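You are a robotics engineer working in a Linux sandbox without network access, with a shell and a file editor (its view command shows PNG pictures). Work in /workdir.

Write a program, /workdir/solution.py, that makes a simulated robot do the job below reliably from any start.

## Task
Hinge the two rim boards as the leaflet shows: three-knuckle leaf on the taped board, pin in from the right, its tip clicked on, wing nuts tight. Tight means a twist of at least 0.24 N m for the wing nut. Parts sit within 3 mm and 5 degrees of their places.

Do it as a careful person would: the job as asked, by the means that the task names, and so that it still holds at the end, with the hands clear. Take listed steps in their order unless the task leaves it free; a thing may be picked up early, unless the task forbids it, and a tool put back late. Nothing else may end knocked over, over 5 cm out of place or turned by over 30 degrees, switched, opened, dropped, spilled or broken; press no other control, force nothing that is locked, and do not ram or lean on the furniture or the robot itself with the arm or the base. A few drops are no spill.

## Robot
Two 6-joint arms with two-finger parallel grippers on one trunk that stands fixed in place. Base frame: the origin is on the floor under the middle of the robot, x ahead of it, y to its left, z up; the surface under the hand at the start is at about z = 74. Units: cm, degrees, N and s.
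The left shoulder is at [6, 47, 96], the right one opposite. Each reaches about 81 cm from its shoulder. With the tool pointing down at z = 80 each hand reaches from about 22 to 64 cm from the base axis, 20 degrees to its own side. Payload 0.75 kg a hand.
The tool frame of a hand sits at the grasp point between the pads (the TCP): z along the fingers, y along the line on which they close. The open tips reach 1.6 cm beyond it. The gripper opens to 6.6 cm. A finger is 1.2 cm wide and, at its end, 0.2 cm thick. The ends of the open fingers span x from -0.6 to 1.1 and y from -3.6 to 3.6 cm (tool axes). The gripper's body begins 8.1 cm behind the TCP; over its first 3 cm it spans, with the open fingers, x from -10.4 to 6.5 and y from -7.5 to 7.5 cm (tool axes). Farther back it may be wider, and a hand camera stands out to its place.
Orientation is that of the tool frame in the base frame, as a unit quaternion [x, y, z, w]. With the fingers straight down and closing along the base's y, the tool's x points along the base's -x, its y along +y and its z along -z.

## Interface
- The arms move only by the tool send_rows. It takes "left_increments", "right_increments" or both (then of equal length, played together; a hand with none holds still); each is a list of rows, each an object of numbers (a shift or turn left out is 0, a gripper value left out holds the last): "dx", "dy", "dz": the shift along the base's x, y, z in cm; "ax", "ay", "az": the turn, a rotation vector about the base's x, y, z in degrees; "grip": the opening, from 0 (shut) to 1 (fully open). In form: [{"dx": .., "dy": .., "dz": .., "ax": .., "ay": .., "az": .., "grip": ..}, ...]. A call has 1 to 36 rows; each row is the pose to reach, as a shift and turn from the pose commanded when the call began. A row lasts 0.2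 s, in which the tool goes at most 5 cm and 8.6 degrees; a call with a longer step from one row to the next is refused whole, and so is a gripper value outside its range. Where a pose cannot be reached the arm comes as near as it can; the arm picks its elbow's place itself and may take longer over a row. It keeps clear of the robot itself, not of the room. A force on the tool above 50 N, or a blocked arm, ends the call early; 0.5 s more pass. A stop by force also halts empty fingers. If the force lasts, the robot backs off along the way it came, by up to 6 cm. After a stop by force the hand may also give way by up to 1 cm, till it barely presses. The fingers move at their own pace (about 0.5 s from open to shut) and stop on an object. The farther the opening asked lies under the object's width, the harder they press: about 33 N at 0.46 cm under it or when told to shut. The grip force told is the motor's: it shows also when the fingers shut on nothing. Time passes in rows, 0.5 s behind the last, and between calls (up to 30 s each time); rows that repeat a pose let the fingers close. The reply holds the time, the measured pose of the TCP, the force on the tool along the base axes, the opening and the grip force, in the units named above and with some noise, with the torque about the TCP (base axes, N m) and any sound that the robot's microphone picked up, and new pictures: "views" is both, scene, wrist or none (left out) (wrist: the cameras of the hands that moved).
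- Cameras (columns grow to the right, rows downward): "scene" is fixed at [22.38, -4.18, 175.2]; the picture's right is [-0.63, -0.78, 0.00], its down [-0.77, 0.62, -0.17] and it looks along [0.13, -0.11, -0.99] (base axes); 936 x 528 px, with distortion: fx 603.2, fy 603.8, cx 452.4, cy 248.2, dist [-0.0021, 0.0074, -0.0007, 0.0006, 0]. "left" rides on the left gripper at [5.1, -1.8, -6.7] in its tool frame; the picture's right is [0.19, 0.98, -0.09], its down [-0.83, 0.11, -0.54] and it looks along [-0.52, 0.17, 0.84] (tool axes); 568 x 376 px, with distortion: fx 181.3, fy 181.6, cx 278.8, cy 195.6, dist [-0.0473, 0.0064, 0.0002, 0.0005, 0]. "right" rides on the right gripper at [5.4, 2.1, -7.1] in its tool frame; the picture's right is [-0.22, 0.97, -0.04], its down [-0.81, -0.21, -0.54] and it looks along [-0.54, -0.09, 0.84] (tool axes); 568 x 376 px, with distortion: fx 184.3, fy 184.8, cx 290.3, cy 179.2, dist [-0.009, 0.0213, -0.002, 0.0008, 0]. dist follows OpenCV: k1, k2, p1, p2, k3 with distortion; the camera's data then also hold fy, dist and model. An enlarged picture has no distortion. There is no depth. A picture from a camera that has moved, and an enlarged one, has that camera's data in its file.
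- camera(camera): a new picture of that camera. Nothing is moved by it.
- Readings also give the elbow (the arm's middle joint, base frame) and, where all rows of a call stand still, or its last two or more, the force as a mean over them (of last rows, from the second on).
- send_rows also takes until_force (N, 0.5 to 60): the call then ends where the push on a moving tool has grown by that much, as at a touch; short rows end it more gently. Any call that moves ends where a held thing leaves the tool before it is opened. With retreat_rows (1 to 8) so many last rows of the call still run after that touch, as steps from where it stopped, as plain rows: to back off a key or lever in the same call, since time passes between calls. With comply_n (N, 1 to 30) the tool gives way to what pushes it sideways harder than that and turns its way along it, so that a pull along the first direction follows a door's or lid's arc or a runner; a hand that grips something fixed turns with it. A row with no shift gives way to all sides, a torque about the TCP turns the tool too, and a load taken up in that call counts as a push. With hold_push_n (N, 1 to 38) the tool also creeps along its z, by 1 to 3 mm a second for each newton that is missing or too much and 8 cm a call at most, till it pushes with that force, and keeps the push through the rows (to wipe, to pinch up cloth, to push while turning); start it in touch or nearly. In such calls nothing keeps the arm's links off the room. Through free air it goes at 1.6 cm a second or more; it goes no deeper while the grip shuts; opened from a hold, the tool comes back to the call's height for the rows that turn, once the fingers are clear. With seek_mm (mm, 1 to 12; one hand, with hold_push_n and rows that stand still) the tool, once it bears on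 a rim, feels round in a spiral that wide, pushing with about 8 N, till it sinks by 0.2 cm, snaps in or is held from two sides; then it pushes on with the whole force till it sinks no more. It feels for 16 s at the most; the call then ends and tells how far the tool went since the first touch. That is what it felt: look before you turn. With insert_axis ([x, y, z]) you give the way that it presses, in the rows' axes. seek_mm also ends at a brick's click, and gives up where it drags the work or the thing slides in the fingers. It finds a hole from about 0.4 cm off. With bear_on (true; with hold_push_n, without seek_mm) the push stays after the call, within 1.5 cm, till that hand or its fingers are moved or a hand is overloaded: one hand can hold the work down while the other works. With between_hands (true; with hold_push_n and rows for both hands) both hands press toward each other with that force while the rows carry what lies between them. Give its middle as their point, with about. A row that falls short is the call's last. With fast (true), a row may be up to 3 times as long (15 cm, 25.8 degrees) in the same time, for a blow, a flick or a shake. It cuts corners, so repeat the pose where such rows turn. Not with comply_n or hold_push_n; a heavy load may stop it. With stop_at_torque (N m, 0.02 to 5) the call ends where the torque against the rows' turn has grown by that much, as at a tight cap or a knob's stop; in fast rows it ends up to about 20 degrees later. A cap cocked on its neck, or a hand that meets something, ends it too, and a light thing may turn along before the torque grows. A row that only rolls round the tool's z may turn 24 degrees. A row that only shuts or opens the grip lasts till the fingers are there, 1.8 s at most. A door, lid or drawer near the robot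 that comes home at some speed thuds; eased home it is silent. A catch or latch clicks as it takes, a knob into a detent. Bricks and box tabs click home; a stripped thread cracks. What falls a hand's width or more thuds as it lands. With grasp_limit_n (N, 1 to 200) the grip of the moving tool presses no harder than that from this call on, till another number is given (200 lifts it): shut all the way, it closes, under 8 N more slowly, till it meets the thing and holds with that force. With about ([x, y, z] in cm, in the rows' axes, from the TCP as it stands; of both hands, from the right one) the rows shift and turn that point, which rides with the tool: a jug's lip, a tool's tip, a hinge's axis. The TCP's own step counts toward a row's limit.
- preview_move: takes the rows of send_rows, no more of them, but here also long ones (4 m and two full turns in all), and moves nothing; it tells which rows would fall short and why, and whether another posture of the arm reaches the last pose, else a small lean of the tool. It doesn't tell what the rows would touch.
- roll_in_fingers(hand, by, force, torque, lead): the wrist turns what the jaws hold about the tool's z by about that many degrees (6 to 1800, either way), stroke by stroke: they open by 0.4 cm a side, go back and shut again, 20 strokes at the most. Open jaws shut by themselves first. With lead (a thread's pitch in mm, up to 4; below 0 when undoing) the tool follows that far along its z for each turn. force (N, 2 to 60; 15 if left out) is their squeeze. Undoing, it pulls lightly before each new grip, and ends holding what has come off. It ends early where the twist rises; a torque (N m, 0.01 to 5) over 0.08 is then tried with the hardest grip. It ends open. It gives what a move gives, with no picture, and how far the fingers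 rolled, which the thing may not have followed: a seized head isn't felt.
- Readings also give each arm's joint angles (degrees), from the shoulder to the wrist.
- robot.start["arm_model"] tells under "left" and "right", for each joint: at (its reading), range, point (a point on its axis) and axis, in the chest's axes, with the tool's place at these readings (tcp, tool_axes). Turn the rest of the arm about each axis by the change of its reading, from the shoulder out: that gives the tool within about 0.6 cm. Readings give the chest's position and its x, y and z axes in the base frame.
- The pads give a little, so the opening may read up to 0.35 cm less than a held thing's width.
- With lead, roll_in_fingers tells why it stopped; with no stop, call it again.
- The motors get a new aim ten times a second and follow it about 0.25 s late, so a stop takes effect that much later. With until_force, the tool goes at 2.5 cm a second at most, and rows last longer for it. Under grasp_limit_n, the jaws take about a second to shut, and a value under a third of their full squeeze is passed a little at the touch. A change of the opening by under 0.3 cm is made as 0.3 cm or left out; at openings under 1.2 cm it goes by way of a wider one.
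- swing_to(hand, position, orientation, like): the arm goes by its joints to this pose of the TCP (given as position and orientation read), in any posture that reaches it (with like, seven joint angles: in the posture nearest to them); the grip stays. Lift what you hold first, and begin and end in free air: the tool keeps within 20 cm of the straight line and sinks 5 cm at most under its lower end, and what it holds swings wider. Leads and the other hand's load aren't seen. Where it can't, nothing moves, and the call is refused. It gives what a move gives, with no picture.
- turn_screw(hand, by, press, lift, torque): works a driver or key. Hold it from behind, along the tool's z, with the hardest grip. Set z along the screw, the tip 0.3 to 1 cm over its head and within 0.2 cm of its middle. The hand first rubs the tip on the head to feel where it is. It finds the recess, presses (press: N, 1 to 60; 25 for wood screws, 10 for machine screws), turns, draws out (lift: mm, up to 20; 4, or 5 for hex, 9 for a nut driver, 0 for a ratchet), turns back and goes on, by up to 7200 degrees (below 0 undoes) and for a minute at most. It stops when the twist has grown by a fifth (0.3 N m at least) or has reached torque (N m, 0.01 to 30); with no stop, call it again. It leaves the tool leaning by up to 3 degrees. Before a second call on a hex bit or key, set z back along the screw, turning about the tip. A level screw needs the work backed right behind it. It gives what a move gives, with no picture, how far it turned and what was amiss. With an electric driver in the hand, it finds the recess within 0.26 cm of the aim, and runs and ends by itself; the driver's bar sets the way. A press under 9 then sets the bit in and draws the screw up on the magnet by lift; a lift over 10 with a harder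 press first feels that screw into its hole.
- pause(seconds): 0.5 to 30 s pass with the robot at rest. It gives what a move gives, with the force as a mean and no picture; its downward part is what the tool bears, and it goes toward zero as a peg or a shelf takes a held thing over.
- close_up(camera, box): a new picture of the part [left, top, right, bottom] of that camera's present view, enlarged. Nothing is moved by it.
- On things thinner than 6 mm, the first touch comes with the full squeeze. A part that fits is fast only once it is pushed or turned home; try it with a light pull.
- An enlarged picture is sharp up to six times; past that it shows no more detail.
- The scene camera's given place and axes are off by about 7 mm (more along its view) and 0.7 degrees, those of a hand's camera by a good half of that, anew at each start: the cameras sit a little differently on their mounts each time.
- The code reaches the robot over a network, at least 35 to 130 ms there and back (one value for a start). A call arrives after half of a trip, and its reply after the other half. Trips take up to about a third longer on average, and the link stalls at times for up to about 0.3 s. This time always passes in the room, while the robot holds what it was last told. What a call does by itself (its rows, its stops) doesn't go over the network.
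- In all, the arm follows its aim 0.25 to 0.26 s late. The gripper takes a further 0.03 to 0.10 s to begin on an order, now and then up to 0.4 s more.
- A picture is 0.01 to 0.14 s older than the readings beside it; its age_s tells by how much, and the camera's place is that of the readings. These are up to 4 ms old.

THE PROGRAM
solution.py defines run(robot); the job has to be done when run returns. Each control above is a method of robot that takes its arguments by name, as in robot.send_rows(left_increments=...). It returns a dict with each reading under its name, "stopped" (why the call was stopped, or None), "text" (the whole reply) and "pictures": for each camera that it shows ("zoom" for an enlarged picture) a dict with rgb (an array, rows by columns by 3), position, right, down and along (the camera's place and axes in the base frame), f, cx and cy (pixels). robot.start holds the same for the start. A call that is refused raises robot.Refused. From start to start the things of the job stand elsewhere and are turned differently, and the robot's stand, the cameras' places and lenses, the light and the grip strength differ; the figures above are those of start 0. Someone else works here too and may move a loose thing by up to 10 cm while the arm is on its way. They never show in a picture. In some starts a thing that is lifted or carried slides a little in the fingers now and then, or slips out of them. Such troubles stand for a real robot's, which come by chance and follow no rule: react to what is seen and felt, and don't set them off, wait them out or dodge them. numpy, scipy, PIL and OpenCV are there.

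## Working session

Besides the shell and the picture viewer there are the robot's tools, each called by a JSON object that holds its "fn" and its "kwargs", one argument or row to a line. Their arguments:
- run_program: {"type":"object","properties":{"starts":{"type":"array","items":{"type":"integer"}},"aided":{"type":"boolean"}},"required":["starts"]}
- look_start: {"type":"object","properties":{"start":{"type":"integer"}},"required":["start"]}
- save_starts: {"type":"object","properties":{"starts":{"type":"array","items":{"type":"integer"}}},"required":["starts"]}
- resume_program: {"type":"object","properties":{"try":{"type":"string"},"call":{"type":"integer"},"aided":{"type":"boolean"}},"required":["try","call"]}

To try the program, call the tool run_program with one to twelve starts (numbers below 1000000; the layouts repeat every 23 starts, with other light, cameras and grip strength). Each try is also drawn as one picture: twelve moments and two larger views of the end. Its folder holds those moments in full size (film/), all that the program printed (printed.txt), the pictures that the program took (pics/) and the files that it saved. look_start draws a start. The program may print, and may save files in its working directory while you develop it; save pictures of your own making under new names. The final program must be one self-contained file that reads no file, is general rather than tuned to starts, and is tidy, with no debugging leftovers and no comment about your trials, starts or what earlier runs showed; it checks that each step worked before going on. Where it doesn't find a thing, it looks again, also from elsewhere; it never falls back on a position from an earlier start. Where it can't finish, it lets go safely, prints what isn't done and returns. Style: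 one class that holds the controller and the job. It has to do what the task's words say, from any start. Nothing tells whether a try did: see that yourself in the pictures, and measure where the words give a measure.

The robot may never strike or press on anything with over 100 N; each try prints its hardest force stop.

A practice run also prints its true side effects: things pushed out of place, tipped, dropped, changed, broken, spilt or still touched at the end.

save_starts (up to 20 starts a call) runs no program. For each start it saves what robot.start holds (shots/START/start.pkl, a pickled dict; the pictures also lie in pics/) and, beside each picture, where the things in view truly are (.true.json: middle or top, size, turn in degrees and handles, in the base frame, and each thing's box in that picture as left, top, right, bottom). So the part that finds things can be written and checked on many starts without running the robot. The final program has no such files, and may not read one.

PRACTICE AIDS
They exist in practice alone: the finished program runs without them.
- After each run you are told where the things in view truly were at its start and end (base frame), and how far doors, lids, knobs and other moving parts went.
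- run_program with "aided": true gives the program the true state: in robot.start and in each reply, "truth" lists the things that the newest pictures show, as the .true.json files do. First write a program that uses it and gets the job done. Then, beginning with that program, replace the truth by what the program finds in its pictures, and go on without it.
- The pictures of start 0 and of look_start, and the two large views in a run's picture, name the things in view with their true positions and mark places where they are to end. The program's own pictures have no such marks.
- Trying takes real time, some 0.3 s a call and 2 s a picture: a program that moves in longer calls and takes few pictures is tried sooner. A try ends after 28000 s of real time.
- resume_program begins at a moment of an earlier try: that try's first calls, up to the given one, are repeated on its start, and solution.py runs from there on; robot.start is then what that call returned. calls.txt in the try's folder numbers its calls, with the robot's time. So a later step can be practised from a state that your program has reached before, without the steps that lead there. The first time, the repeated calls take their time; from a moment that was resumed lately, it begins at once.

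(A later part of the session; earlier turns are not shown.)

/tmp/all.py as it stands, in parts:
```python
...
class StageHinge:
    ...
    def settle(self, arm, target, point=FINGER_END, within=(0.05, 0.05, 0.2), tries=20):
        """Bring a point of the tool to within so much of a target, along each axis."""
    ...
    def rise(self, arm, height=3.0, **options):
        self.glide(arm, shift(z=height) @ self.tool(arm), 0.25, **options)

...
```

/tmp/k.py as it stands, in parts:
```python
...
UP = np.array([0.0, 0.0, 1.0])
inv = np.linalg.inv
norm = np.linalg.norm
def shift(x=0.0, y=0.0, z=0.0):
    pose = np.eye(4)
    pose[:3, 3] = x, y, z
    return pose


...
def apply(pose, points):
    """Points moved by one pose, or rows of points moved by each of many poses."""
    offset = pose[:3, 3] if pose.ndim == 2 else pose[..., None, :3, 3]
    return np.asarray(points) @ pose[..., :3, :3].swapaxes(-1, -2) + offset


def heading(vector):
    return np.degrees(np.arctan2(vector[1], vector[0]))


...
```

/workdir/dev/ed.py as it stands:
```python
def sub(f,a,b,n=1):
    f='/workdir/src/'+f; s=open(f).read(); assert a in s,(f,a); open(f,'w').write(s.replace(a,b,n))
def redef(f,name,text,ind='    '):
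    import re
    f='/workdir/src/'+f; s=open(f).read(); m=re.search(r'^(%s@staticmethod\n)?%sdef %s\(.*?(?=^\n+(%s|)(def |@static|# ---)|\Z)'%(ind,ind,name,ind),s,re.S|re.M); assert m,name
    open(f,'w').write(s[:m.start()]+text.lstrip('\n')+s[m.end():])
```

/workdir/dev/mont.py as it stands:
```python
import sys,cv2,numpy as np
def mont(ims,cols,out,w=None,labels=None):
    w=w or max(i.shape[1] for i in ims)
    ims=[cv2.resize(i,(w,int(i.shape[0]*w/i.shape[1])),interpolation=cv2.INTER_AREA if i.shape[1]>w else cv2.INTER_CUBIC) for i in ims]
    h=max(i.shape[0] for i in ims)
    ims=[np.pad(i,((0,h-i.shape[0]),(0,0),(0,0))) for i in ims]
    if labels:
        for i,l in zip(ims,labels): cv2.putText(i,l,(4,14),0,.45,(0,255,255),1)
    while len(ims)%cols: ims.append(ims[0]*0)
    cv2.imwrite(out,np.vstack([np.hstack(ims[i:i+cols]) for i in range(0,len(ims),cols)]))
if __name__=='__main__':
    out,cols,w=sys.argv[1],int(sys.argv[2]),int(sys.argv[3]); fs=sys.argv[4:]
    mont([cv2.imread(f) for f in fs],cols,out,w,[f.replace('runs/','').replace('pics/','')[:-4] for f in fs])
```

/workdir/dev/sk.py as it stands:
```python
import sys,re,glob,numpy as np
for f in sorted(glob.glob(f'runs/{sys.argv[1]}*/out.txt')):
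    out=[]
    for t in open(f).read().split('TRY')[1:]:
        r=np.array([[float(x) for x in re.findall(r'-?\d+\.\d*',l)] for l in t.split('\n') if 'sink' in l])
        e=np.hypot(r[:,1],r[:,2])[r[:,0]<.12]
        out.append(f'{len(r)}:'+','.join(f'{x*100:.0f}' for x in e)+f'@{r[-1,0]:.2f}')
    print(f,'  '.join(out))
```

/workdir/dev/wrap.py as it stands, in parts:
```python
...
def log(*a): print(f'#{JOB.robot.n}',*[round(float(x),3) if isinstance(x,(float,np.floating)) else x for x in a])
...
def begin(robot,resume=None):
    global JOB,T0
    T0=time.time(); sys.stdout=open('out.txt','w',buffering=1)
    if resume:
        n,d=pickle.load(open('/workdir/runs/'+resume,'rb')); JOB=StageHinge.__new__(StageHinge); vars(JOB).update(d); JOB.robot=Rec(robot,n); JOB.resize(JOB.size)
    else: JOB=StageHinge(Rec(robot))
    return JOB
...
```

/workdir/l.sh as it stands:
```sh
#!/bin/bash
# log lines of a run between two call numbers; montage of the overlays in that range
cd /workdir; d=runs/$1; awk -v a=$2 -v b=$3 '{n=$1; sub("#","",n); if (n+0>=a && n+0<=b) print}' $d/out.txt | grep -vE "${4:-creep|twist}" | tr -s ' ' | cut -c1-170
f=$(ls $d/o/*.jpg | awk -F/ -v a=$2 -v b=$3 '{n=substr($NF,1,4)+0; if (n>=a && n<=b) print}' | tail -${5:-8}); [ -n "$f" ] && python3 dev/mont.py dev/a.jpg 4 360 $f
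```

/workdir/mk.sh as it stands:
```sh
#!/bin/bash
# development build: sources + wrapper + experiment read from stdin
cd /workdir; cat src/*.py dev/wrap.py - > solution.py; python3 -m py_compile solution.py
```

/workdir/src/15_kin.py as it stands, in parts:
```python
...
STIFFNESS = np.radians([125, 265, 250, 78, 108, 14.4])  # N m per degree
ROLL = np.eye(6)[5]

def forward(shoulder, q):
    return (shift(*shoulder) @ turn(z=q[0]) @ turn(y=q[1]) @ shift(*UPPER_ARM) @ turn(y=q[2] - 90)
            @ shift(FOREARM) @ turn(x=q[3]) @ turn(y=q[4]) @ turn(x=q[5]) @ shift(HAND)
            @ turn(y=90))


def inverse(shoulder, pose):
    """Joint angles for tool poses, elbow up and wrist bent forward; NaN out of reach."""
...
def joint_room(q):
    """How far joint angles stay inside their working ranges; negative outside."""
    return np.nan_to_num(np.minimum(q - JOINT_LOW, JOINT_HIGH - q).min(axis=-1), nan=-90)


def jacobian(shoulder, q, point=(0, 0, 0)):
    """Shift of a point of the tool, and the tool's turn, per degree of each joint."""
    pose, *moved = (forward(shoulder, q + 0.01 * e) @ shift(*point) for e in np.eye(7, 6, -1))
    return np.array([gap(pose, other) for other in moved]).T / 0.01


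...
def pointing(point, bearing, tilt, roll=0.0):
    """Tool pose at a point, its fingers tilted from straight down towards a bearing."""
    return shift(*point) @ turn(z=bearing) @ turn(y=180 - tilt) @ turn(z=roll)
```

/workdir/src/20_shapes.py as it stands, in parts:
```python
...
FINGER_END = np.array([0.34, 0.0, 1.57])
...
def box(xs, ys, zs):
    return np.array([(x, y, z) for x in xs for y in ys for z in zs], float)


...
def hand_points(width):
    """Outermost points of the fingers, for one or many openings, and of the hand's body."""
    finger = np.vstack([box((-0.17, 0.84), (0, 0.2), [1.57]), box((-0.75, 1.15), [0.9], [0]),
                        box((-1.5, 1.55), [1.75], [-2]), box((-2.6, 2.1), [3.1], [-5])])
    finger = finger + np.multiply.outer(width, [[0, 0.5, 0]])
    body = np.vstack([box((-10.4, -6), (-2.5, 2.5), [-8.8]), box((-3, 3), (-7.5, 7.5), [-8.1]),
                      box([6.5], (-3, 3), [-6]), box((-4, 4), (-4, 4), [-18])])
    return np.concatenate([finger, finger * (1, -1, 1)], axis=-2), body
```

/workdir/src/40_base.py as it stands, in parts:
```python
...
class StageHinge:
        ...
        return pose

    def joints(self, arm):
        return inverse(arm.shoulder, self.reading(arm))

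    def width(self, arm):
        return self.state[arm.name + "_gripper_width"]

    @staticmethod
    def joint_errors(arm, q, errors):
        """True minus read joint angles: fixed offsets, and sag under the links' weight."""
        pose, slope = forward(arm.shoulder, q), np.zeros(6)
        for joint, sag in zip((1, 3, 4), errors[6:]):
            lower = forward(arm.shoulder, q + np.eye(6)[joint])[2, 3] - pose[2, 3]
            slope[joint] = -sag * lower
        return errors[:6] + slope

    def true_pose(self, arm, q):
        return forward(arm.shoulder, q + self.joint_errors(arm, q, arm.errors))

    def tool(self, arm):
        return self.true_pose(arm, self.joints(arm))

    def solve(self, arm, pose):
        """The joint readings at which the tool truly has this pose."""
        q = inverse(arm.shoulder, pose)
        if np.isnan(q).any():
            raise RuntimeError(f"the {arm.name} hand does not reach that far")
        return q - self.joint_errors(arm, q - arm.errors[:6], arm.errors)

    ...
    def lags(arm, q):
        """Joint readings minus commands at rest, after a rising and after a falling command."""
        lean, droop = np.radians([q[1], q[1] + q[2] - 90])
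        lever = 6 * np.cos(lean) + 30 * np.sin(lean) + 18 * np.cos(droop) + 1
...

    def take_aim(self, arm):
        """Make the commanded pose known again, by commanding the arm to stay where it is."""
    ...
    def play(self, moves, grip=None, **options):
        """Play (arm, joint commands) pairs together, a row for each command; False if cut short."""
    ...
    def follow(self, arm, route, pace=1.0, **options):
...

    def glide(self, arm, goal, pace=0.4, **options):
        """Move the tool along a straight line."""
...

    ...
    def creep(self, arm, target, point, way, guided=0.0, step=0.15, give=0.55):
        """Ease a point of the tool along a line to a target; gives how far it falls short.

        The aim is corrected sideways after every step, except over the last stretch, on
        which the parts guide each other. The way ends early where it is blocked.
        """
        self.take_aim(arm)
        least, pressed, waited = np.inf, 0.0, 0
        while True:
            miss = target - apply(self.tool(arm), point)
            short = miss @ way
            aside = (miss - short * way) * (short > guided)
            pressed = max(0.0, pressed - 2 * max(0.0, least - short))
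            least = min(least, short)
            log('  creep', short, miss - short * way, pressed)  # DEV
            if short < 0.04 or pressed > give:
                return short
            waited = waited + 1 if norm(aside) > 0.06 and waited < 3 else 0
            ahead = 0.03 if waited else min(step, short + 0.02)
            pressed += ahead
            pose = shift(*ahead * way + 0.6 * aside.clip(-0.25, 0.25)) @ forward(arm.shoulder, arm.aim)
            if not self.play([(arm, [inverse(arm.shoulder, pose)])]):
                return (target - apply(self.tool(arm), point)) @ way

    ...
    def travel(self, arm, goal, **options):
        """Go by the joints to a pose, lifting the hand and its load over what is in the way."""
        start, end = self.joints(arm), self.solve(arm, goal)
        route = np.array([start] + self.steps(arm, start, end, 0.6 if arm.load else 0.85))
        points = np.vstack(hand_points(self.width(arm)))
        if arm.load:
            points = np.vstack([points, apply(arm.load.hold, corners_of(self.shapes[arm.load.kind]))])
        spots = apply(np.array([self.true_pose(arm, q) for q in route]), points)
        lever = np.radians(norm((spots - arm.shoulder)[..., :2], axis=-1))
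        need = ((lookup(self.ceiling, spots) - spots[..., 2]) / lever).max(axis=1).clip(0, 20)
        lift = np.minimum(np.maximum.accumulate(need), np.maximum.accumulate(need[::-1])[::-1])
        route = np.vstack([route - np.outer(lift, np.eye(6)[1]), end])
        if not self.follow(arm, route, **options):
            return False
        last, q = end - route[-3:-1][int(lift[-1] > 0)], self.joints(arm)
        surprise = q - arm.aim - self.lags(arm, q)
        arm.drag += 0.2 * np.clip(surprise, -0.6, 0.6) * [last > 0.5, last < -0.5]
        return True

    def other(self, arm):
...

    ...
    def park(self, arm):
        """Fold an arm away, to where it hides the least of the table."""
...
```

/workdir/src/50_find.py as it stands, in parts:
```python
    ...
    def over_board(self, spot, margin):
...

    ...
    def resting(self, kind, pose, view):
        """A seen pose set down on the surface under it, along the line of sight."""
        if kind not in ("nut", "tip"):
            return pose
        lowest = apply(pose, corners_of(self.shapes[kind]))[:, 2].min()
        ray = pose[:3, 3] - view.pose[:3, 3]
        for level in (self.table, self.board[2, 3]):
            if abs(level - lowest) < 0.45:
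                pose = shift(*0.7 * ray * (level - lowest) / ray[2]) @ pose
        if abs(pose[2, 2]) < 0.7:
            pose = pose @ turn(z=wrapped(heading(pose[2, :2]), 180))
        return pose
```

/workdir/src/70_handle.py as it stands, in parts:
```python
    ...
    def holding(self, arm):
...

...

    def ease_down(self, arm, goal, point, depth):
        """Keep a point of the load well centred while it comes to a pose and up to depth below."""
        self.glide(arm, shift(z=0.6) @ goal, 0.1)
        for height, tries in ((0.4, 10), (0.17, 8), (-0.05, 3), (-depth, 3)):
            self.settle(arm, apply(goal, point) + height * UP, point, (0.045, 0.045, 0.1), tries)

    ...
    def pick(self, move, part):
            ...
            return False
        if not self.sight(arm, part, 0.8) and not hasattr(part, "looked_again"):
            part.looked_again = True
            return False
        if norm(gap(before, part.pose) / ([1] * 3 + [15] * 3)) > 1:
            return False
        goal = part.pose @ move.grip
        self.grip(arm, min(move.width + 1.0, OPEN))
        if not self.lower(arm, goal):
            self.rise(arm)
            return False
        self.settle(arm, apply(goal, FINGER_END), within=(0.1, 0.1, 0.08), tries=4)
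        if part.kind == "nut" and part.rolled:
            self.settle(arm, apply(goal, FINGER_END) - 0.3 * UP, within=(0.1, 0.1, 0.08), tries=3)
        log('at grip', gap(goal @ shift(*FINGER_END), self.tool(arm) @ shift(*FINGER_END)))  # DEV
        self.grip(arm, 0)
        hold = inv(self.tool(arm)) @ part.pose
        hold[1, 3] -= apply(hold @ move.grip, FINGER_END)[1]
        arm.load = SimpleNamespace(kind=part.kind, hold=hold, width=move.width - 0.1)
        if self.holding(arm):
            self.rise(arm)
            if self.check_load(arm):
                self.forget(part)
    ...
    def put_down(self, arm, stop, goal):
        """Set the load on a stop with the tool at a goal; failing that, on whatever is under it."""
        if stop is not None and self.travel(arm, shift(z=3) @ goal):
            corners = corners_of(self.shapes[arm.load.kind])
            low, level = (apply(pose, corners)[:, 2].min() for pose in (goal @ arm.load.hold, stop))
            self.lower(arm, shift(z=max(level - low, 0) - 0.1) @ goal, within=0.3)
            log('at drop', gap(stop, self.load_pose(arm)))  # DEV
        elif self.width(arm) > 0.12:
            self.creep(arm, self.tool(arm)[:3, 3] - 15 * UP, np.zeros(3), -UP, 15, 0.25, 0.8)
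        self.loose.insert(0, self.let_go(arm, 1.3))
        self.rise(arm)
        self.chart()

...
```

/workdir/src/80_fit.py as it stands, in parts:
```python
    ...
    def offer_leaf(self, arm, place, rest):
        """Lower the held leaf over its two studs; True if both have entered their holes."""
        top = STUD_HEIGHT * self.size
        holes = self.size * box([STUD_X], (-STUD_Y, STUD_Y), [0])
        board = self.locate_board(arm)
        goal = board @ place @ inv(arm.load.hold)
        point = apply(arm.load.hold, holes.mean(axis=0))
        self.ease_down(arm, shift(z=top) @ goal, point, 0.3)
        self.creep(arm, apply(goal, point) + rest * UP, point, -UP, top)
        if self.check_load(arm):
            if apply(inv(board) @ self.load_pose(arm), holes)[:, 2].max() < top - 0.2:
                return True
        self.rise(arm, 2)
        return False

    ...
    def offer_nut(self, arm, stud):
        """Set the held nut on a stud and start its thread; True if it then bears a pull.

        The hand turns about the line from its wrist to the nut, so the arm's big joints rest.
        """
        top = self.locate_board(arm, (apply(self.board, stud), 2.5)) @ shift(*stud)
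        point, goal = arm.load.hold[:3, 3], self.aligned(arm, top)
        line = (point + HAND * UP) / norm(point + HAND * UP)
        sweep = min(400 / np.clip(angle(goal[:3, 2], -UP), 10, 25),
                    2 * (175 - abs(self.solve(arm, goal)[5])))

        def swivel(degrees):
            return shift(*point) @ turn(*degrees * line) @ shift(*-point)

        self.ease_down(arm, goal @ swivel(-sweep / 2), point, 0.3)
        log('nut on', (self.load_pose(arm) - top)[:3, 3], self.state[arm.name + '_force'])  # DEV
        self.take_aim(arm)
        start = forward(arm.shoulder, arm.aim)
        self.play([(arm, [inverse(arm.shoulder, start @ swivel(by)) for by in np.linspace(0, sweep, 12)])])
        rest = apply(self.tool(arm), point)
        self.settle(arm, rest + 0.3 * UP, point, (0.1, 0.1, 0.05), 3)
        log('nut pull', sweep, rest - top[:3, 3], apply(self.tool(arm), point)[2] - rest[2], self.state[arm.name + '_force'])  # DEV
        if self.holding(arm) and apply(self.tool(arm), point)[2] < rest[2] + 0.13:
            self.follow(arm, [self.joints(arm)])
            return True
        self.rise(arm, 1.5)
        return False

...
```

{"fn": "run_program", "kwargs": {
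  "starts": [1],
  "aided": true
}}

```text
start 1: the program ran to its end; ended at 338 s after 250 calls; force stops 0; side effects: none; picture: runs/041_start1/film.png
truly, at the start (base frame, cm): three-knuckle stage hinge leaf middle [43.2, 21.3, 76.7], turned -55.0 degrees; two-knuckle stage hinge leaf middle [55.3, 18.2, 76.7], turned 89.0 degrees; ball-head pin middle [29.5, -1.2, 75.7], turned -4.0 degrees; pin tip middle [35.8, 11.2, 75.1], turned -10.0 degrees; wing nut middle [30.2, -11.8, 74.8], turned 17.0 degrees; wing nut middle [35.1, -18.7, 74.8], turned 77.0 degrees; wing nut middle [40.1, -9.8, 74.8], turned -75.0 degrees; wing nut middle [39.3, -22.1, 74.8], turned -93.0 degrees; pin rest middle [29.4, -1.5, 75.1], turned -94.0 degrees; leaf rest middle [49.5, 19.5, 75.1], turned -108.0 degrees; cross screwdriver middle [49.4, 30.1, 75.7], turned -14.0 degrees; leaflet middle [66.5, -3.2, 86.8], turned -104.0 degrees; cross-head screw middle [52.8, 36.7, 76.1], turned -100.0 degrees; cross-head screw middle [56.2, 36.1, 76.1], turned -100.0 degrees
truly, at the end (base frame, cm): three-knuckle stage hinge leaf middle [43.2, 21.3, 76.7], turned -55.0 degrees; two-knuckle stage hinge leaf middle [55.3, 18.2, 76.7], turned 89.0 degrees; ball-head pin middle [29.5, -1.2, 75.7], turned -4.0 degrees; pin tip middle [35.8, 11.2, 75.1], turned -10.0 degrees; wing nut middle [30.2, -11.8, 74.8], turned 17.0 degrees; wing nut middle [35.1, -18.7, 74.8], turned 77.0 degrees; wing nut middle [40.1, -9.8, 74.8], turned -75.0 degrees; wing nut middle [39.3, -22.1, 74.8], turned -93.0 degrees; pin rest middle [29.4, -1.5, 75.1], turned -94.0 degrees; leaflet middle [66.5, -3.2, 86.8], turned -104.0 degrees; wedge middle [47.3, 47.1, 75.0], turned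 -7.0 degrees; eye hook middle [46.9, 61.3, 76.3], turned -62.0 degrees; leaf rest middle [49.5, 19.5, 75.1], turned -108.0 degrees; cross-head screw middle [52.8, 36.7, 76.1], turned -100.0 degrees; cross screwdriver middle [49.4, 30.1, 75.7], turned -14.0 degrees; cross-head screw middle [56.2, 36.1, 76.1], turned -100.0 degrees
```

```bash
cd /workdir && python3 dev/sk.py 041
```

```text
runs/041_start1/out.txt 12:4,4@-0.25  17:7,4,2,9@-0.26  11:3,2,6,11,4@-0.21  7:4,4@-0.59  8:9,6,6,8,9@-0.17  11:11,16,17,18,12@-0.09  15:10,12,2,2,6,9,10,8,11,11,1@-0.20  6:10,4@-0.34  10:14,19,10@-0.31  11:1,4,1,7@-0.22  13:13,12,7,6,7,9@-0.11  8:6,8,4,5@-0.12  12:6,7,5@-0.37  6:@0.97  11:12,10,8,8@-0.14  8:2,7@-0.10  5:13@-0.12  15:8,9,19,5,4,8@-0.15  11:5,7,8,17,7@-0.20  8:6,6@-0.09
```

```bash
cd /workdir && cat > dev/x_sink.py <<E
def sink(self, arm, target, point, within, depth, V):
    self.take_aim(arm)
    least, pressed, waited = np.inf, 0.0, 0
    while True:
        q, miss = self.joints(arm), target - apply(self.tool(arm), point)
        slopes = jacobian(arm.shoulder, q + arm.errors[:6], point)[:3, :3]
        arc = miss - slopes[:, 1] * miss[2] / slopes[2, 1]
        e = {1:.5,2:0,3:1,4:0}[V]*(arc-miss)[:2]+miss[:2]
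        height, aside = -miss[2], norm(e)
        pressed = max(0.0, pressed - 2 * max(0.0, least-height))
        least, spare = min(least,height), max(0.0, height - 0.35)
        log('  creep sink', height, e, pressed, (q - arm.aim)[:3])
        astray = height > -0.1 and aside > (within if height>.15 else .08) + 0.2 * spare and waited < 20
        if height + depth < 0.06 or not astray and pressed > (0.6 if height < 0.25 else 1.5):
            return height
        S=np.linalg.inv(jacobian(arm.shoulder,arm.aim))[:,:3]
        ahead=0 if astray else min(height + depth, 0.12 + 0.3 * spare, 0.3)
        if astray and V<4:
            step = np.zeros(6)
            step[:3] = 0.6 * np.linalg.solve(slopes, np.r_[e,0]).clip(-0.7, 0.7)*[1,0,1]
            rising, falling = self.lags(arm, q)
            slack = q - arm.aim - np.where(step > 0, rising, falling)
            step += slack * (slack * step > 0) * np.minimum(1, np.abs(step) / 0.15)
            aim=arm.aim+step
        else:
            if V==4: s=np.r_[.6*e.clip(-.25,.25),-ahead-.01]
            elif V==2: s=-ahead*UP
            elif V==1: s=np.linalg.solve(S[:3],[0,ahead,0])
            else: s=np.linalg.solve(S[:3],[0,ahead,-ahead])
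            aim=inverse(arm.shoulder,shift(*s)@forward(arm.shoulder,arm.aim))
        pressed, waited = pressed + ahead, waited + astray
        self.play([(arm, [aim])])
def run(robot):
    j=begin(robot); rng=np.random.default_rng(1)
    for a in j.arms:
        j.park(j.other(a)); n=0
        while n<7:
            p=np.array([rng.uniform(32,58),rng.uniform(-14,14),88.])
            T=pointing(p,heading(p-a.shoulder)+rng.uniform(-35,35),rng.uniform(0,42),rng.uniform(-180,180))
            if joint_room(inverse(a.shoulder,T))<3: continue
            n+=1; pt=np.array([.3,0,2.2])
            j.ceiling=j.ceiling*0+80
            for V in (1,2,3,4):
                j.travel(a,shift(z=2.5)@T); j.glide(a,shift(z=.8)@T,.1)
                print('TRY',V,a.name,j.joints(a).round())
                sink(j,a,apply(T,pt),pt,.055,.15,V)
                j.rise(a,4)
E
./mk.sh < dev/x_sink.py
cat > dev/sk.py <<'E'
import sys,re,glob,numpy as np
for V in '1234':
  out=[];n=[]
  for f in sorted(glob.glob(f'runs/{sys.argv[1]}*/out.txt')):
    for t in open(f).read().split('TRY ')[1:]:
        if t[0]!=V: continue
        r=np.array([[float(x) for x in re.findall(r'-?\d+\.\d*',l)] for l in t.split('\n') if 'sink' in l])
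        i=np.argmax(r[:,0]<0.0); a,b=r[max(i-1,0)],r[i]; w=np.clip((a[0]-.0)/(a[0]-b[0]+1e-9),0,1); e=a[1:3]*(1-w)+b[1:3]*w
        out.append(round(np.hypot(*e)*100)); n.append((len(r),r[-1,0]))
  print(V,np.mean(n,axis=0).round(2),np.min(n,axis=0)[1],np.max(n,axis=0)[1],*sorted(out))
E
```

```text
(no output)
```

{"fn": "run_program", "kwargs": {
  "starts": [1,0],
  "aided": true
}}

```text
start 1: the program ran to its end; ended at 852 s after 738 calls; force stops 0; side effects: none; picture: runs/042_start1/film.png
truly, at the start (base frame, cm): three-knuckle stage hinge leaf middle [43.2, 21.3, 76.7], turned -55.0 degrees; two-knuckle stage hinge leaf middle [55.3, 18.2, 76.7], turned 89.0 degrees; ball-head pin middle [29.5, -1.2, 75.7], turned -4.0 degrees; pin tip middle [35.8, 11.2, 75.1], turned -10.0 degrees; wing nut middle [30.2, -11.8, 74.8], turned 17.0 degrees; wing nut middle [35.1, -18.7, 74.8], turned 77.0 degrees; wing nut middle [40.1, -9.8, 74.8], turned -75.0 degrees; wing nut middle [39.3, -22.1, 74.8], turned -93.0 degrees; pin rest middle [29.4, -1.5, 75.1], turned -94.0 degrees; leaf rest middle [49.5, 19.5, 75.1], turned -108.0 degrees; cross screwdriver middle [49.4, 30.1, 75.7], turned -14.0 degrees; leaflet middle [66.5, -3.2, 86.8], turned -104.0 degrees; cross-head screw middle [52.8, 36.7, 76.1], turned -100.0 degrees; cross-head screw middle [56.2, 36.1, 76.1], turned -100.0 degrees
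truly, at the end (base frame, cm): three-knuckle stage hinge leaf middle [43.2, 21.3, 76.7], turned -55.0 degrees; two-knuckle stage hinge leaf middle [55.3, 18.2, 76.7], turned 89.0 degrees; ball-head pin middle [29.5, -1.2, 75.7], turned -4.0 degrees; pin tip middle [35.8, 11.2, 75.1], turned -10.0 degrees; wing nut middle [30.2, -11.8, 74.8], turned 17.0 degrees; wing nut middle [35.1, -18.7, 74.8], turned 77.0 degrees; wing nut middle [40.1, -9.8, 74.8], turned -75.0 degrees; wing nut middle [39.3, -22.1, 74.8], turned -93.0 degrees; leaflet middle [66.5, -3.2, 86.8], turned -104.0 degrees; pin rest middle [29.4, -1.5, 75.1], turned -94.0 degrees; leaf rest middle [49.5, 19.5, 75.1], turned -108.0 degrees; wedge middle [47.3, 47.1, 75.0], turned -7.0 degrees; eye hook middle [46.9, 61.3, 76.3], turned -62.0 degrees; cross-head screw middle [52.8, 36.7, 76.1], turned -100.0 degrees; cross screwdriver middle [49.4, 30.1, 75.7], turned -14.0 degrees; cross-head screw middle [56.2, 36.1, 76.1], turned -100.0 degrees

start 0: the program ran to its end; ended at 842 s after 742 calls; force stops 0; side effects: none; picture: runs/042_start0/film.png
truly, at the start (base frame, cm): three-knuckle stage hinge leaf middle [39.2, 6.2, 76.5], turned 98.0 degrees; two-knuckle stage hinge leaf middle [49.8, 1.9, 76.5], turned 103.0 degrees; ball-head pin middle [32.1, -16.1, 75.4], turned -29.0 degrees; pin tip middle [38.1, -4.3, 74.7], turned 93.0 degrees; wing nut middle [38.1, -30.6, 74.6], turned 141.0 degrees; wing nut middle [27.6, -30.3, 74.6], turned 11.0 degrees; wing nut middle [46.8, -37.0, 74.6], turned -66.0 degrees; wing nut middle [51.3, -44.2, 74.6], turned -33.0 degrees; pin rest middle [32.0, -16.3, 74.9], turned -119.0 degrees; leaf rest middle [45.0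, 3.4, 74.9], turned -110.0 degrees; cross screwdriver middle [47.0, 15.8, 75.4], turned -44.0 degrees; cross-head screw middle [54.7, 22.8, 75.9], turned -79.0 degrees; wedge middle [44.0, 30.8, 74.8], turned -55.0 degrees; cross-head screw middle [58.0, 23.4, 75.9], turned -79.0 degrees; screw block middle [59.7, 23.7, 74.9], turned -79.0 degrees
truly, at the end (base frame, cm): three-knuckle stage hinge leaf middle [39.2, 6.2, 76.5], turned 98.0 degrees; two-knuckle stage hinge leaf middle [49.8, 1.9, 76.5], turned 103.0 degrees; ball-head pin middle [32.1, -16.1, 75.4], turned -29.0 degrees; pin tip middle [38.1, -4.3, 74.7], turned 93.0 degrees; wing nut middle [38.1, -30.6, 74.6], turned 141.0 degrees; wing nut middle [27.6, -30.3, 74.6], turned 11.0 degrees; wing nut middle [46.8, -37.0, 74.6], turned -66.0 degrees; wing nut middle [51.3, -44.2, 74.6], turned -33.0 degrees; leaf rest middle [45.0, 3.4, 74.9], turned -110.0 degrees; cross screwdriver middle [47.0, 15.8, 75.4], turned -44.0 degrees; leaflet middle [71.3, -15.5, 86.7], turned -93.0 degrees; pin rest middle [32.0, -16.3, 74.9], turned -119.0 degrees; eye hook middle [45.6, 45.9, 76.1], turned -51.0 degrees; cross-head screw middle [54.7, 22.8, 75.9], turned -79.0 degrees; cross-head screw middle [58.0, 23.4, 75.9], turned -79.0 degrees; screw block middle [59.7, 23.7, 74.9], turned -79.0 degrees
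```

```bash
cd /workdir && python3 dev/sk.py 042
```

```text
1 [11.11 -0.19] -0.538 -0.092 2 3 3 3 3 4 6 6 6 6 6 6 7 7 7 7 7 8 8 8 9 9 9 10 10 12 15 18
2 [10.46 -0.17] -0.359 -0.103 1 1 2 2 2 2 3 3 3 3 4 4 4 4 4 6 6 6 6 7 7 8 8 8 9 14 16 23
3 [13.57 -0.16] -0.825 1.129 1 2 2 3 3 4 4 4 5 5 5 5 5 6 6 6 8 8 9 9 9 10 13 13 14 17 18 20
4 [ 9.21 -0.16] -0.44 -0.092 2 2 3 4 4 4 4 5 5 5 5 5 6 6 8 9 9 10 10 11 11 12 12 13 13 14 14 15
```

```bash
cd /workdir && python3 - <<'E'
import sys; sys.path.insert(0,'dev')
from ed import *
redef('40_base.py','sink','''
    def recentred(self, arm, point, aside):
        """The command at which waist and elbow shift a point of the tool sideways."""
        q, step = self.joints(arm), np.zeros(6)
        slopes = jacobian(arm.shoulder, q + arm.errors[:6], point)[:3, :3]
        step[:3] = np.linalg.solve(slopes, aside).clip(-0.7, 0.7) * [0.6, 0, 0.6]
        slack = q - arm.aim - np.where(step > 0, *self.lags(arm, q))
        return arm.aim + step + slack * (slack * step > 0) * np.minimum(1, np.abs(step) / 0.15)

    def sink(self, arm, target, point, within, depth):
        """Ease a point of the tool down to a target and on by depth, unless it touches first.

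        The point is kept within so much of the plumb line. Gives its last height.
        """
        self.take_aim(arm)
        least, pressed, corrections = np.inf, 0.0, 0
        while True:
            miss = target - apply(self.tool(arm), point)
            height, aside = -miss[2], miss * [1, 1, 0]
            pressed = max(0.0, pressed - 2 * max(0.0, least - height))
            least, spare = min(least, height), max(0.0, height - 0.35)
            log('  creep sink', height, aside[:2], pressed, (self.joints(arm) - arm.aim)[:3])  # DEV
            leeway = within + 0.025 * (height < 0.15) + 0.2 * spare
            if height + depth < 0.06:
                return height
            if height > -0.1 and norm(aside) > leeway and corrections < 16:
                aim, corrections = self.recentred(arm, point, aside), corrections + 1
            elif pressed < (0.55 if height < 0.25 else 1.4):
                ahead = min(height + depth, 0.12 + 0.3 * spare, 0.3)
                aim, pressed = self.shifted(arm, -ahead * UP), pressed + ahead
            else:
                return height
            if not self.play([(arm, [aim])]):
                return (apply(self.tool(arm), point) - target)[2]
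''')
sub('40_base.py','''    def recentred(''','''    @staticmethod
    def shifted(arm, by):
        """The command moved without a turn: the arm follows small turns less finely."""
        return inverse(arm.shoulder, shift(*by) @ forward(arm.shoulder, arm.aim))

    def recentred(''')
sub('40_base.py','''            pose = shift(*ahead * way + 0.6 * aside.clip(-0.25, 0.25)) @ forward(arm.shoulder, arm.aim)
            if not self.play([(arm, [inverse(arm.shoulder, pose)])]):
''','''            aim = self.shifted(arm, ahead * way + 0.6 * aside.clip(-0.25, 0.25))
            if not self.play([(arm, [aim])]):
''')
redef('70_handle.py','ease_down','')
redef('70_handle.py','lower','''
    def lower(self, arm, goal, point=FINGER_END, within=0.08, depth=0.0):
        """Come straight down to a pose, slowly at the last; gives how far above it the tool is."""
        if not self.glide(arm, shift(z=0.8) @ goal, 0.15):
            return np.inf
        return self.sink(arm, apply(goal, point), point, within, depth)
''')
sub('70_handle.py','depth)\n\n\n','depth)\n\n')
sub('70_handle.py','''        if not self.lower(arm, goal):
            self.rise(arm)
            return False
        self.settle(arm, apply(goal, FINGER_END), within=(0.1, 0.1, 0.08), tries=4)
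        if part.kind == "nut" and part.rolled:
            self.settle(arm, apply(goal, FINGER_END) - 0.3 * UP, within=(0.1, 0.1, 0.08), tries=3)
''','''        if self.lower(arm, goal, depth=0.3 * (part.kind == "nut" and part.rolled)) > 0.35:
            log('NOTE pick blocked')  # DEV
            self.rise(arm)
            return False
''')
sub('70_handle.py','''self.lower(arm, shift(z=max(level - low, 0) - 0.1) @ goal, within=0.3)''','''self.lower(arm, shift(z=max(level - low, 0)) @ goal, within=0.4, depth=0.1)''')
sub('80_fit.py','self.ease_down(arm, shift(z=top) @ goal, point, 0.3)','self.lower(arm, shift(z=top) @ goal, point, 0.055, 0.3)')
sub('80_fit.py','self.ease_down(arm, goal @ swivel(-sweep / 2), point, 0.3)','self.lower(arm, goal @ swivel(-sweep / 2), point, 0.055, 0.4)')
sub('80_fit.py','''        self.settle(arm, rest + 0.3 * UP, point, (0.1, 0.1, 0.05), 3)
''','''        self.follow(arm, [self.joints(arm) - 0.7 * SHOULDER], 0.1)
''')
sub('80_fit.py','''        if self.holding(arm) and apply(self.tool(arm), point)[2] < rest[2] + 0.13:
''','''        if not self.holding(arm) or apply(self.tool(arm), point)[2] < rest[2] + 0.17:
''')
sub('15_kin.py','ROLL = np.eye(6)[5]','SHOULDER, ROLL = np.eye(6)[[1, 5]]')
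sub('40_base.py','np.outer(lift, np.eye(6)[1])','np.outer(lift, SHOULDER)')
sub('20_shapes.py','''    finger = np.vstack([box((-0.17, 0.84), (0, 0.2), [1.57]), box((-0.75, 1.15), [0.9], [0]),
                        box((-1.5, 1.55), [1.75], [-2]), box((-2.6, 2.1), [3.1], [-5])])
''','''    end, root = box((-0.17, 0.84), [0.2], [1.57]), box((-2.6, 2.1), [3.1], [-5])
    finger = np.vstack([end * (1, 0, 1), *np.linspace(end, root, 9)])
''')
sub('50_find.py','''        for level in (self.table, self.board[2, 3]):
            if abs(level - lowest) < 0.45:
                pose = shift(*0.7 * ray * (level - lowest) / ray[2]) @ pose
''','''        above = lowest - (self.board[2, 3] if self.over_board(pose[:3, 3], 0) else self.table)
        if -1.5 < above < 0.45:
            pose = shift(*ray * (np.clip(0.3 * above, -0.05, 1) - above) / ray[2]) @ pose
''')
E
grep -n "settle\|trim" src/*.py; ./go.sh 034_start1 s4
```

```text
#397 CHECKPOINT s4 t 618.9 real 629
```

{"fn": "resume_program", "kwargs": {
  "try": "034_start1",
  "call": 397,
  "aided": true
}}

```text
start 1: the program ran to its end; ended at 2573 s after 1119 calls; force stops 1, the hardest at 54 N; side effects: none; picture: runs/043_start1/film.png
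truly, at the start (base frame, cm): three-knuckle stage hinge leaf middle [43.2, 21.3, 76.7], turned -55.0 degrees; two-knuckle stage hinge leaf middle [55.3, 18.2, 76.7], turned 89.0 degrees; ball-head pin middle [29.5, -1.2, 75.7], turned -4.0 degrees; pin tip middle [35.8, 11.2, 75.1], turned -10.0 degrees; wing nut middle [30.2, -11.8, 74.8], turned 17.0 degrees; wing nut middle [35.1, -18.7, 74.8], turned 77.0 degrees; wing nut middle [40.1, -9.8, 74.8], turned -75.0 degrees; wing nut middle [39.3, -22.1, 74.8], turned -93.0 degrees; pin rest middle [29.4, -1.5, 75.1], turned -94.0 degrees; leaf rest middle [49.5, 19.5, 75.1], turned -108.0 degrees; cross screwdriver middle [49.4, 30.1, 75.7], turned -14.0 degrees; leaflet middle [66.5, -3.2, 86.8], turned -104.0 degrees; cross-head screw middle [52.8, 36.7, 76.1], turned -100.0 degrees; cross-head screw middle [56.2, 36.1, 76.1], turned -100.0 degrees
truly, at the end (base frame, cm): three-knuckle stage hinge leaf middle [47.8, -1.9, 78.8], turned -105.0 degrees; two-knuckle stage hinge leaf middle [43.4, -0.9, 78.8], turned -105.0 degrees; ball-head pin middle [45.6, -1.7, 78.9], turned 165.0 degrees; pin tip middle [47.1, 4.0, 78.9], turned -15.0 degrees; wing nut middle [48.2, -5.2, 79.2], turned 154.0 degrees; wing nut middle [49.7, 0.5, 79.2], turned 19.0 degrees; wing nut middle [41.5, -3.5, 79.2], turned 6.0 degrees; wing nut middle [43.0, 2.2, 79.2], turned 11.0 degrees; wedge middle [47.3, 47.1, 75.0], turned -7.0 degrees; eye hook middle [46.9, 61.3, 76.3], turned -62.0 degrees; cross-head screw middle [52.8, 36.7, 76.1], turned -100.0 degrees; cross screwdriver middle [49.4, 30.1, 75.7], turned -14.0 degrees; cross-head screw middle [56.2, 36.1, 76.1], turned -100.0 degrees; screw block middle [58.0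, 35.8, 75.1], turned -100.0 degrees; cross-head screw middle [59.7, 35.5, 76.1], turned -100.0 degrees; leaf rest middle [49.5, 19.5, 75.1], turned -108.0 degrees
```

```bash
cd /workdir && ./l.sh 043_start1 0 2000 "creep|twist|locate|sight|load" 8 | awk '/stroke/{n++; if ($4=="True" && $3>1) next} {print}' | cut -c1-130 | head -90
```

```text
#400 plan nut 7.265 right 3.275 48.99 None
#415 at grip [ 0.09 0.08 -0.03 -0.17 -0.6 0.5 ]
#449 nut on [ 0.12 -0.08 0.06] [-4.9, -8.9, 7.7]
#451 nut pull 16.0 [-0.05 0.02 -0.21] 0.012 [6.7, 4.7, -8.7]
#455 fork right 18
 #460 ['stopped in row 19 (right hand): the held thing left the tool; the commanded pose is now the measured one']
#468 stroke 0 False -112 248 [-0.06 0.13 -0.04] 0.696 0.053
 #474 ['stopped in row 15 (right hand): the held thing left the tool; the commanded pose is now the measured one']
#482 stroke 1 False -41 425 [ 0.15 0. -0.02] 0.627 0.043
 #488 ['stopped in row 15 (right hand): the held thing left the tool; the commanded pose is now the measured one']
#496 stroke 2 False -41 603 [0.1 0.03 0.11] 0.578 0.045
 #507 ['stopped in row 13 (right hand): the held thing left the tool; the commanded pose is now the measured one']
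#532 stroke 4 False -54 944 [ 0.03 0.02 -0.12] 0.482 0.094
 #543 ['stopped in row 14 (right hand): the held thing left the tool; the commanded pose is now the measured one']
#568 stroke 6 False -55 1325 [0.08 0.06 0.07] 0.381 0.003
 #585 ['stopped in row 15 (right hand): the held thing left the tool; the commanded pose is now the measured one']
#594 stroke 9 False -47 1855 [ 0.13 -0.03 0.11] 0.232 0.032
 #600 ['stopped in row 31 (right hand): the torque grew by the amount asked; the commanded pose is now the measured one']
#623 stroke 10 False -40 1942 [-0.05 -0.03 -0.14] 0.181 0.76
#626 tight at 0.358
#626 CHECKPOINT s5 t 964.4 real 238
#628 plan nut 13.725 right 1.177 15.01 (array([ 29.09, -16.79, 75.02]), 90, 15)
#640 at grip [-0.08 -0.03 -0.05 -0.14 -0.2 0.14]
#651 at drop [ -0.19 -0.05 -0.03 -10.15 6.03 -1.47]
#656 plan nut 7.266 right 3.275 28.697 (array([36.91, -2.42, 78.27]), 10, 50)
#683 at grip [ 0.1 -0.03 -0.07 0.16 -0.09 -0.64]
 #685 ['stopped in row 3 (right hand): the held thing left the tool; the commanded pose is now the measured one']
#685 LOST AT PICK 0.0 3.275
#695 GHOST nut [ 29.81 -17.39 74.98]
#723 SURVEY [('nut', 0.79, 39.0, -22.0), ('nut', 0.76, 30.0, -12.0), ('nut', 0.58, 18.0, -0.0)]
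#725 plan nut 7.731 right 3.275 18.779 (array([36.91, -2.42, 78.27]), 10, 60)
#733 GHOST nut [ 39.38 -22.15 75.05]
#762 SURVEY [('nut', 0.76, 30.0, -12.0), ('nut', 0.58, 18.0, -0.0), ('nut', 0.75, 47.0, -26.0)]
#764 plan nut 8.208 right 3.275 18.981 (array([36.91, -2.42, 78.27]), 10, 60)
#778 at grip [-0.05 -0.1 -0.25 -0.06 0.23 0.13]
#779 LOST AT PICK 1.1 3.275
#785 plan nut 8.149 right 3.275 29.098 (array([36.91, -2.42, 78.27]), 10, 50)
#812 at grip [ 0.1 -0.04 -0.02 0.65 -0.23 -0.12]
 #813 ['stopped in row 1 (right hand): the force on the tool passed its limit at 54 N (the readings are from after the stop); the 
#817 LOST AT PICK 3.16 3.275
#826 plan nut 9.412 right 3.275 14.979 (array([36.91, -2.42, 78.38]), 20, 60)
#832 plan nut 8.96 right 3.275 1.728 (array([36.91, -2.42, 78.38]), 20, 70)
#847 at grip [ 0.07 -0.01 0.08 -0.04 0.15 -0.46]
#848 LOST AT PICK 2.03 3.275
#853 plan nut 8.517 right 3.275 18.162 (array([36.91, -2.42, 78.38]), 20, 50)
#866 at grip [-0.02 -0.11 -0.27 -0.2 0.09 0.14]
#881 at drop [-0.21 0.06 -0.05 7.07 1.13 15.17]
#886 plan nut 1.645 right 3.275 10.739 None
#895 at grip [-0.03 -0. 0.04 -0.09 0.09 0.06]
#919 nut on [ 0.15 0.01 -0.2 ] [-2.7, -3.2, 8.4]
#921 nut pull 40.0 [ 0.12 0.07 -0.37] 0.0 [14.1, 16.6, -6.7]
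#925 fork right 4
 #930 ['stopped in row 15 (right hand): the held thing left the tool; the commanded pose is now the measured one']
#938 stroke 0 False -44 180 [0.02 0.06 0.14] 0.696 0.061
#944 stroke 1 True -46 351 [-0.05 0.1 0.02] 0.646 0.038
 #992 ['stopped in row 11 (right hand): the torque grew by the amount asked; the commanded pose is now the measured one']
#1014 stroke 10 False -54 1925 [-0.07 0. 0.03] 0.198 0.703
#1017 tight at 0.407
#1017 CHECKPOINT s6 t 1717.2 real 745
 #1018 ["stopped in row 11 (right hand): the arm was blocked (arm near the robot's body); the commanded pose is now the measured o
 #1021 ["left hand out of reach, approached as far as the arm can: row 20 (row 20: the arm would meet the robot's body; short by 2
#1021 GHOST nut [17.87 -0.31 75.02]
#1051 SURVEY [('nut', 0.75, 47.0, -26.0), ('nut', 0.84, 31.0, -14.0)]
#1053 plan nut 9.785 right 3.275 27.069 (array([36.91, -2.42, 78.38]), 20, 70)
#1065 at grip [-0.11 -0.07 -0.02 -0.07 0.18 -0.15]
#1077 at drop [-0.07 -0.01 -0.06 -0.61 0.11 0.72]
#1082 plan nut 1.109 right 3.275 19.671 None
#1092 at grip [-0.04 0. 0.03 -0. 0.01 0. ]
#1123 nut on [ 0.14 -0.1 -0.22] [4.4, 5.2, 12.3]
#1125 nut pull 20.29 [-0.06 -0.05 -0.5 ] 0.0 [0.3, 2.8, -8.8]
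#1129 fork left 2
 #1135 ['stopped in row 14 (left hand): the held thing left the tool; the commanded pose is now the measured one']
#1143 stroke 0 False -25 161 [ 0.08 -0.06 0.07] 0.696 0.028
#1149 stroke 1 True -46 333 [-0.05 -0.06 0.08] 0.651 0.061
 #1164 ['stopped in row 16 (left hand): the held thing left the tool; the commanded pose is now the measured one']
#1172 stroke 4 False -54 883 [-0.01 -0.14 0.05] 0.504 0.01
 #1205 ['stopped in row 26 (left hand): the torque grew by the amount asked; the commanded pose is now the measured one']
#1230 stroke 10 False -54 1958 [-0.01 0.04 -0.09] 0.203 0.669
 #1236 ['stopped in row 15 (left hand): the torque grew by the amount asked; the commanded pose is now the measured one']
#1244 stroke 11 False -61 1973 [-0.05 -0.04 -0.03] 0.152 0.708
#1247 tight at 0.364
#1247 CHECKPOINT s7 t 2157.8 real 1050
#1250 plan nut 7.758 right 3.275 20.682 (array([36.91, -2.42, 78.27]), 10, 60)
#1270 at grip [-0.04 -0.01 -0.22 -0.46 0.06 -0.51]
#1280 at drop [ 0.1 -0.22 -0.04 -0.74 -3.81 -18.47]
#1286 plan nut 0.862 right 3.275 10.824 None
#1301 at grip [ 0.07 -0.04 -0.1 -0.65 -0.04 0.1 ]
#1329 nut on [ 0.02 -0.03 0.23] [-2.7, -4.0, 1.8]
#1331 nut pull 39.348 [-0.13 0.01 0.05] 0.622 [7.5, 8.4, -3.6]
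#1332 OFFER FAILED nut
```

```bash
cd /workdir && ./l.sh 043_start1 652 870 "creep|twist|locate|SURVEY|plan|GHOST" 0 | grep -vE "^#(69|72|73)" | cut -c1-140; ./l.sh 043_start1 1326 1400 "twist|locate|stroke|left the" 0 | grep -v creep | cut -c1-120; awk '{n=$1; sub("#","",n); if (n+0>=661 && n+0<=683) print}' runs/043_start1/out.txt | grep sink | sed 's/creep sink//' | tr -s ' ' | cut -d']' -f1 | tr '\n' '|'; ls runs/043_start1/o | awk '{n=substr($1,1,4)+0; if ((n>=654&&n<=660)||(n>=764&&n<=870)) print}' | tr '\n' ' '
```

```text
#656 sight nut 0.705 [-0.01 -0.01 -0.4 -3.1 0.42 -1.5 ] h 0.226 [-0.97 -0.25 0.02] 1.0
#658 sight nut 0.837 [ 0.05 0.03 -0.05 -13.19 10.61 0.7 ] h 0.548 [-0.96 -0.29 -0.01] 1.0
#683 at grip [ 0.1 -0.03 -0.07 0.16 -0.09 -0.64]
 #685 ['stopped in row 3 (right hand): the held thing left the tool; the commanded pose is now the measured one']
#685 LOST AT PICK 0.0 3.275
#764 sight nut 0.81 [ 0.43 0.37 -0.26 0.01 -17.4 -28.81] h 0.394 [-0.96 0.3 0.02] 1.0
#766 sight nut 0.696 [ 0.04 0.01 0.07 -4.65 -18.29 0.72] h 0.663 [-0.95 0.32 0.04] 1.0
#778 at grip [-0.05 -0.1 -0.25 -0.06 0.23 0.13]
#779 LOST AT PICK 1.1 3.275
#785 sight nut 0.765 [ 0.62 0.94 -0.17 0.06 17.3 28.69] h 0.486 [-0.96 -0.29 0.02] 1.0
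#787 sight nut 0.862 [ 0.01 0.01 -0.08 -3.68 15.87 -0.03] h 0.515 [-0.96 -0.28 -0.01] 1.0
#812 at grip [ 0.1 -0.04 -0.02 0.65 -0.23 -0.12]
 #813 ['stopped in row 1 (right hand): the force on the tool passed its limit at 54 N (the readings are from after the stop); the commanded 
#816 load nut 3.16 0.356 [-0.08 0.06 -0.45 14.5 -7. -8.33]
#817 LOST AT PICK 3.16 3.275
#823 sight nut 0.511 [ 0.7 1.17 0.24 12.25 -13.96 41.56] h 0.847 [-0.95 0.31 -0.02] 1.0
#826 sight nut 0.537 [ 0.6 1.18 -0.02 10.06 -4.81 44.29] h 0.59 [-0.98 0.17 -0.09] 1.0
#829 sight nut 0.825 [ 1.17 0.77 -0.04 6.96 -16.06 -49.53] h 0.587 [-0.96 0.28 -0.01] 1.0
#832 sight nut 0.903 [ -0.11 0.05 -0.13 2.1 -17.52 -0.26] h 0.502 [-0.95 0.3 0.03] 1.0
#834 sight nut 0.848 [ 0.01 0.02 -0.08 4.47 -16.07 0.46] h 0.522 [-0.96 0.29 0.02] 1.0
#847 at grip [ 0.07 -0.01 0.08 -0.04 0.15 -0.46]
#848 LOST AT PICK 2.03 3.275
#853 sight nut 0.919 [ -0.23 0.04 -0.12 2.99 -17.23 -3.11] h 0.487 [-0.95 0.3 0.03] 1.0
#855 sight nut 0.881 [ 0. -0.04 -0.03 5.7 -16.52 0.12] h 0.572 [-0.95 0.3 -0.02] 1.0
#866 at grip [-0.02 -0.11 -0.27 -0.2 0.09 0.14]
#869 load nut 3.13 0.907 [-0.07 -0.01 0.08 15.83 0.57 -4.82]
#1329 nut on [ 0.02 -0.03 0.23] [-2.7, -4.0, 1.8]
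#1331 nut pull 39.348 [-0.13 0.01 0.05] 0.622 [7.5, 8.4, -3.6]
#1332 OFFER FAILED nut
#1334 load nut 3.19 0.956 [-0.1 -0. 0. 0.31 -4.62 0.36]
#1363 nut on [ 0.12 0. -0.06] [1.1, 1.5, 11.4]
#1365 nut pull 40.0 [ 0.06 0.05 -0.21] 0.093 [-2.8, -4.7, -15.4]
#1369 fork right 0
 #1374 ['stopped in row 16 (right hand): the torque grew by the amount asked; the commanded pose is now the measured one
#661 0.513 [0.04 0.08|#662 0.412 [-0.03 0.04|#663 0.282 [-0.01 0.05|#664 0.131 [-0.02 0.06|#665 0.081 [-0.06 0.03|#666 -0.01 [-0.1 0.01|#667 -0.06 [-0.09 0.02|#668 -0.059 [-0.1 0.02|#669 -0.059 [-0.11 0.01|#670 -0.059 [-0.13 -0. |#671 -0.059 [-0.13 0.01|#672 -0.059 [-0.13 0.01|#673 -0.069 [-0.1 0.01|#674 -0.069 [-0.1 0.01|#675 -0.069 [-0.1 0.01|#676 -0.068 [-0.11 -0. |#677 -0.067 [-0.12 0. |#678 -0.067 [-0.11 0.01|#679 -0.067 [-0.11 0.01|#680 -0.067 [-0.11 0.01|#681 -0.067 [-0.11 0.01|#682 -0.067 [-0.11 0.02|#683 -0.067 [-0.1 0.03|0656_nut.jpg 0658_nut.jpg 0764_nut.jpg 0766_nut.jpg 0785_nut.jpg 0787_nut.jpg 0816_load.jpg 0823_nut.jpg 0826_nut.jpg 0829_nut.jpg 0832_nut.jpg 0834_nut.jpg 0853_nut.jpg 0855_nut.jpg 0869_load.jpg 
```

```bash
cd /workdir && cd runs/043_start1/o && python3 /workdir/dev/mont.py /workdir/dev/a.jpg 4 360 0658_nut.jpg 0766_nut.jpg 0787_nut.jpg 0816_load.jpg 0823_nut.jpg 0834_nut.jpg 0855_nut.jpg 0869_load.jpg; cd /workdir; python3 - <<E
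import numpy as np
np.set_printoptions(precision=1,suppress=True,linewidth=200)
d=np.loadtxt('runs/043_start1/lags.txt')
for r in d:
    if r[0] in (667,672,677,683,684,778,779,795,800,812,847,848,866,867): print(int(r[0]),'lag',r[8:14]-r[2:8],'F',r[14:17])
E
```

```text
667 lag [ 0.  -0.2  0.7 -0.3  0.   0.2] F [-3.9 -2.9  5.1]
672 lag [-0.3 -0.5 -0.2 -0.2  0.3  0.5] F [ 3.  -2.6 14.4]
677 lag [-0.6 -1.  -0.1  0.   0.5  0.7] F [ 7.2 -2.7 24.7]
683 lag [-1.  -1.1 -0.4 -0.1  0.6  0.9] F [11.8 -1.2 20.9]
684 lag [-1.  -1.1 -0.3 -0.4  0.9  0.5] F [ 2.1 -6.9 21.7]
778 lag [-0.1  0.4 -0.1  0.3  0.2 -0.3] F [1.1 1.1 3.2]
779 lag [ 0.4  0.1 -0.2 -0.1  0.   0.8] F [-2.4  0.5  7.7]
795 lag [-0.   0.1  0.1  0.2  0.2 -0.4] F [ 1.4 -0.5  4.7]
800 lag [-0.2 -0.5  0.  -0.1  0.2  0.8] F [-1.7 -4.9 14.5]
812 lag [-1.2 -0.9 -0.2  0.1  0.5 -0.1] F [ 6.7 -9.4 22.2]
847 lag [ 0.  -0.3  0.3  0.   1.1  0.4] F [-6.2 -7.2 10.3]
848 lag [ 0.  -0.5  0.3 -0.   0.5  0. ] F [-4.4 -7.7 10.5]
866 lag [-0.1  0.4 -0.  -0.4  0.3  0.2] F [-1.8 -2.7  3.1]
867 lag [-0.1  0.3  0.   0.1  0.1 -0.2] F [2.  1.5 2.8]
```

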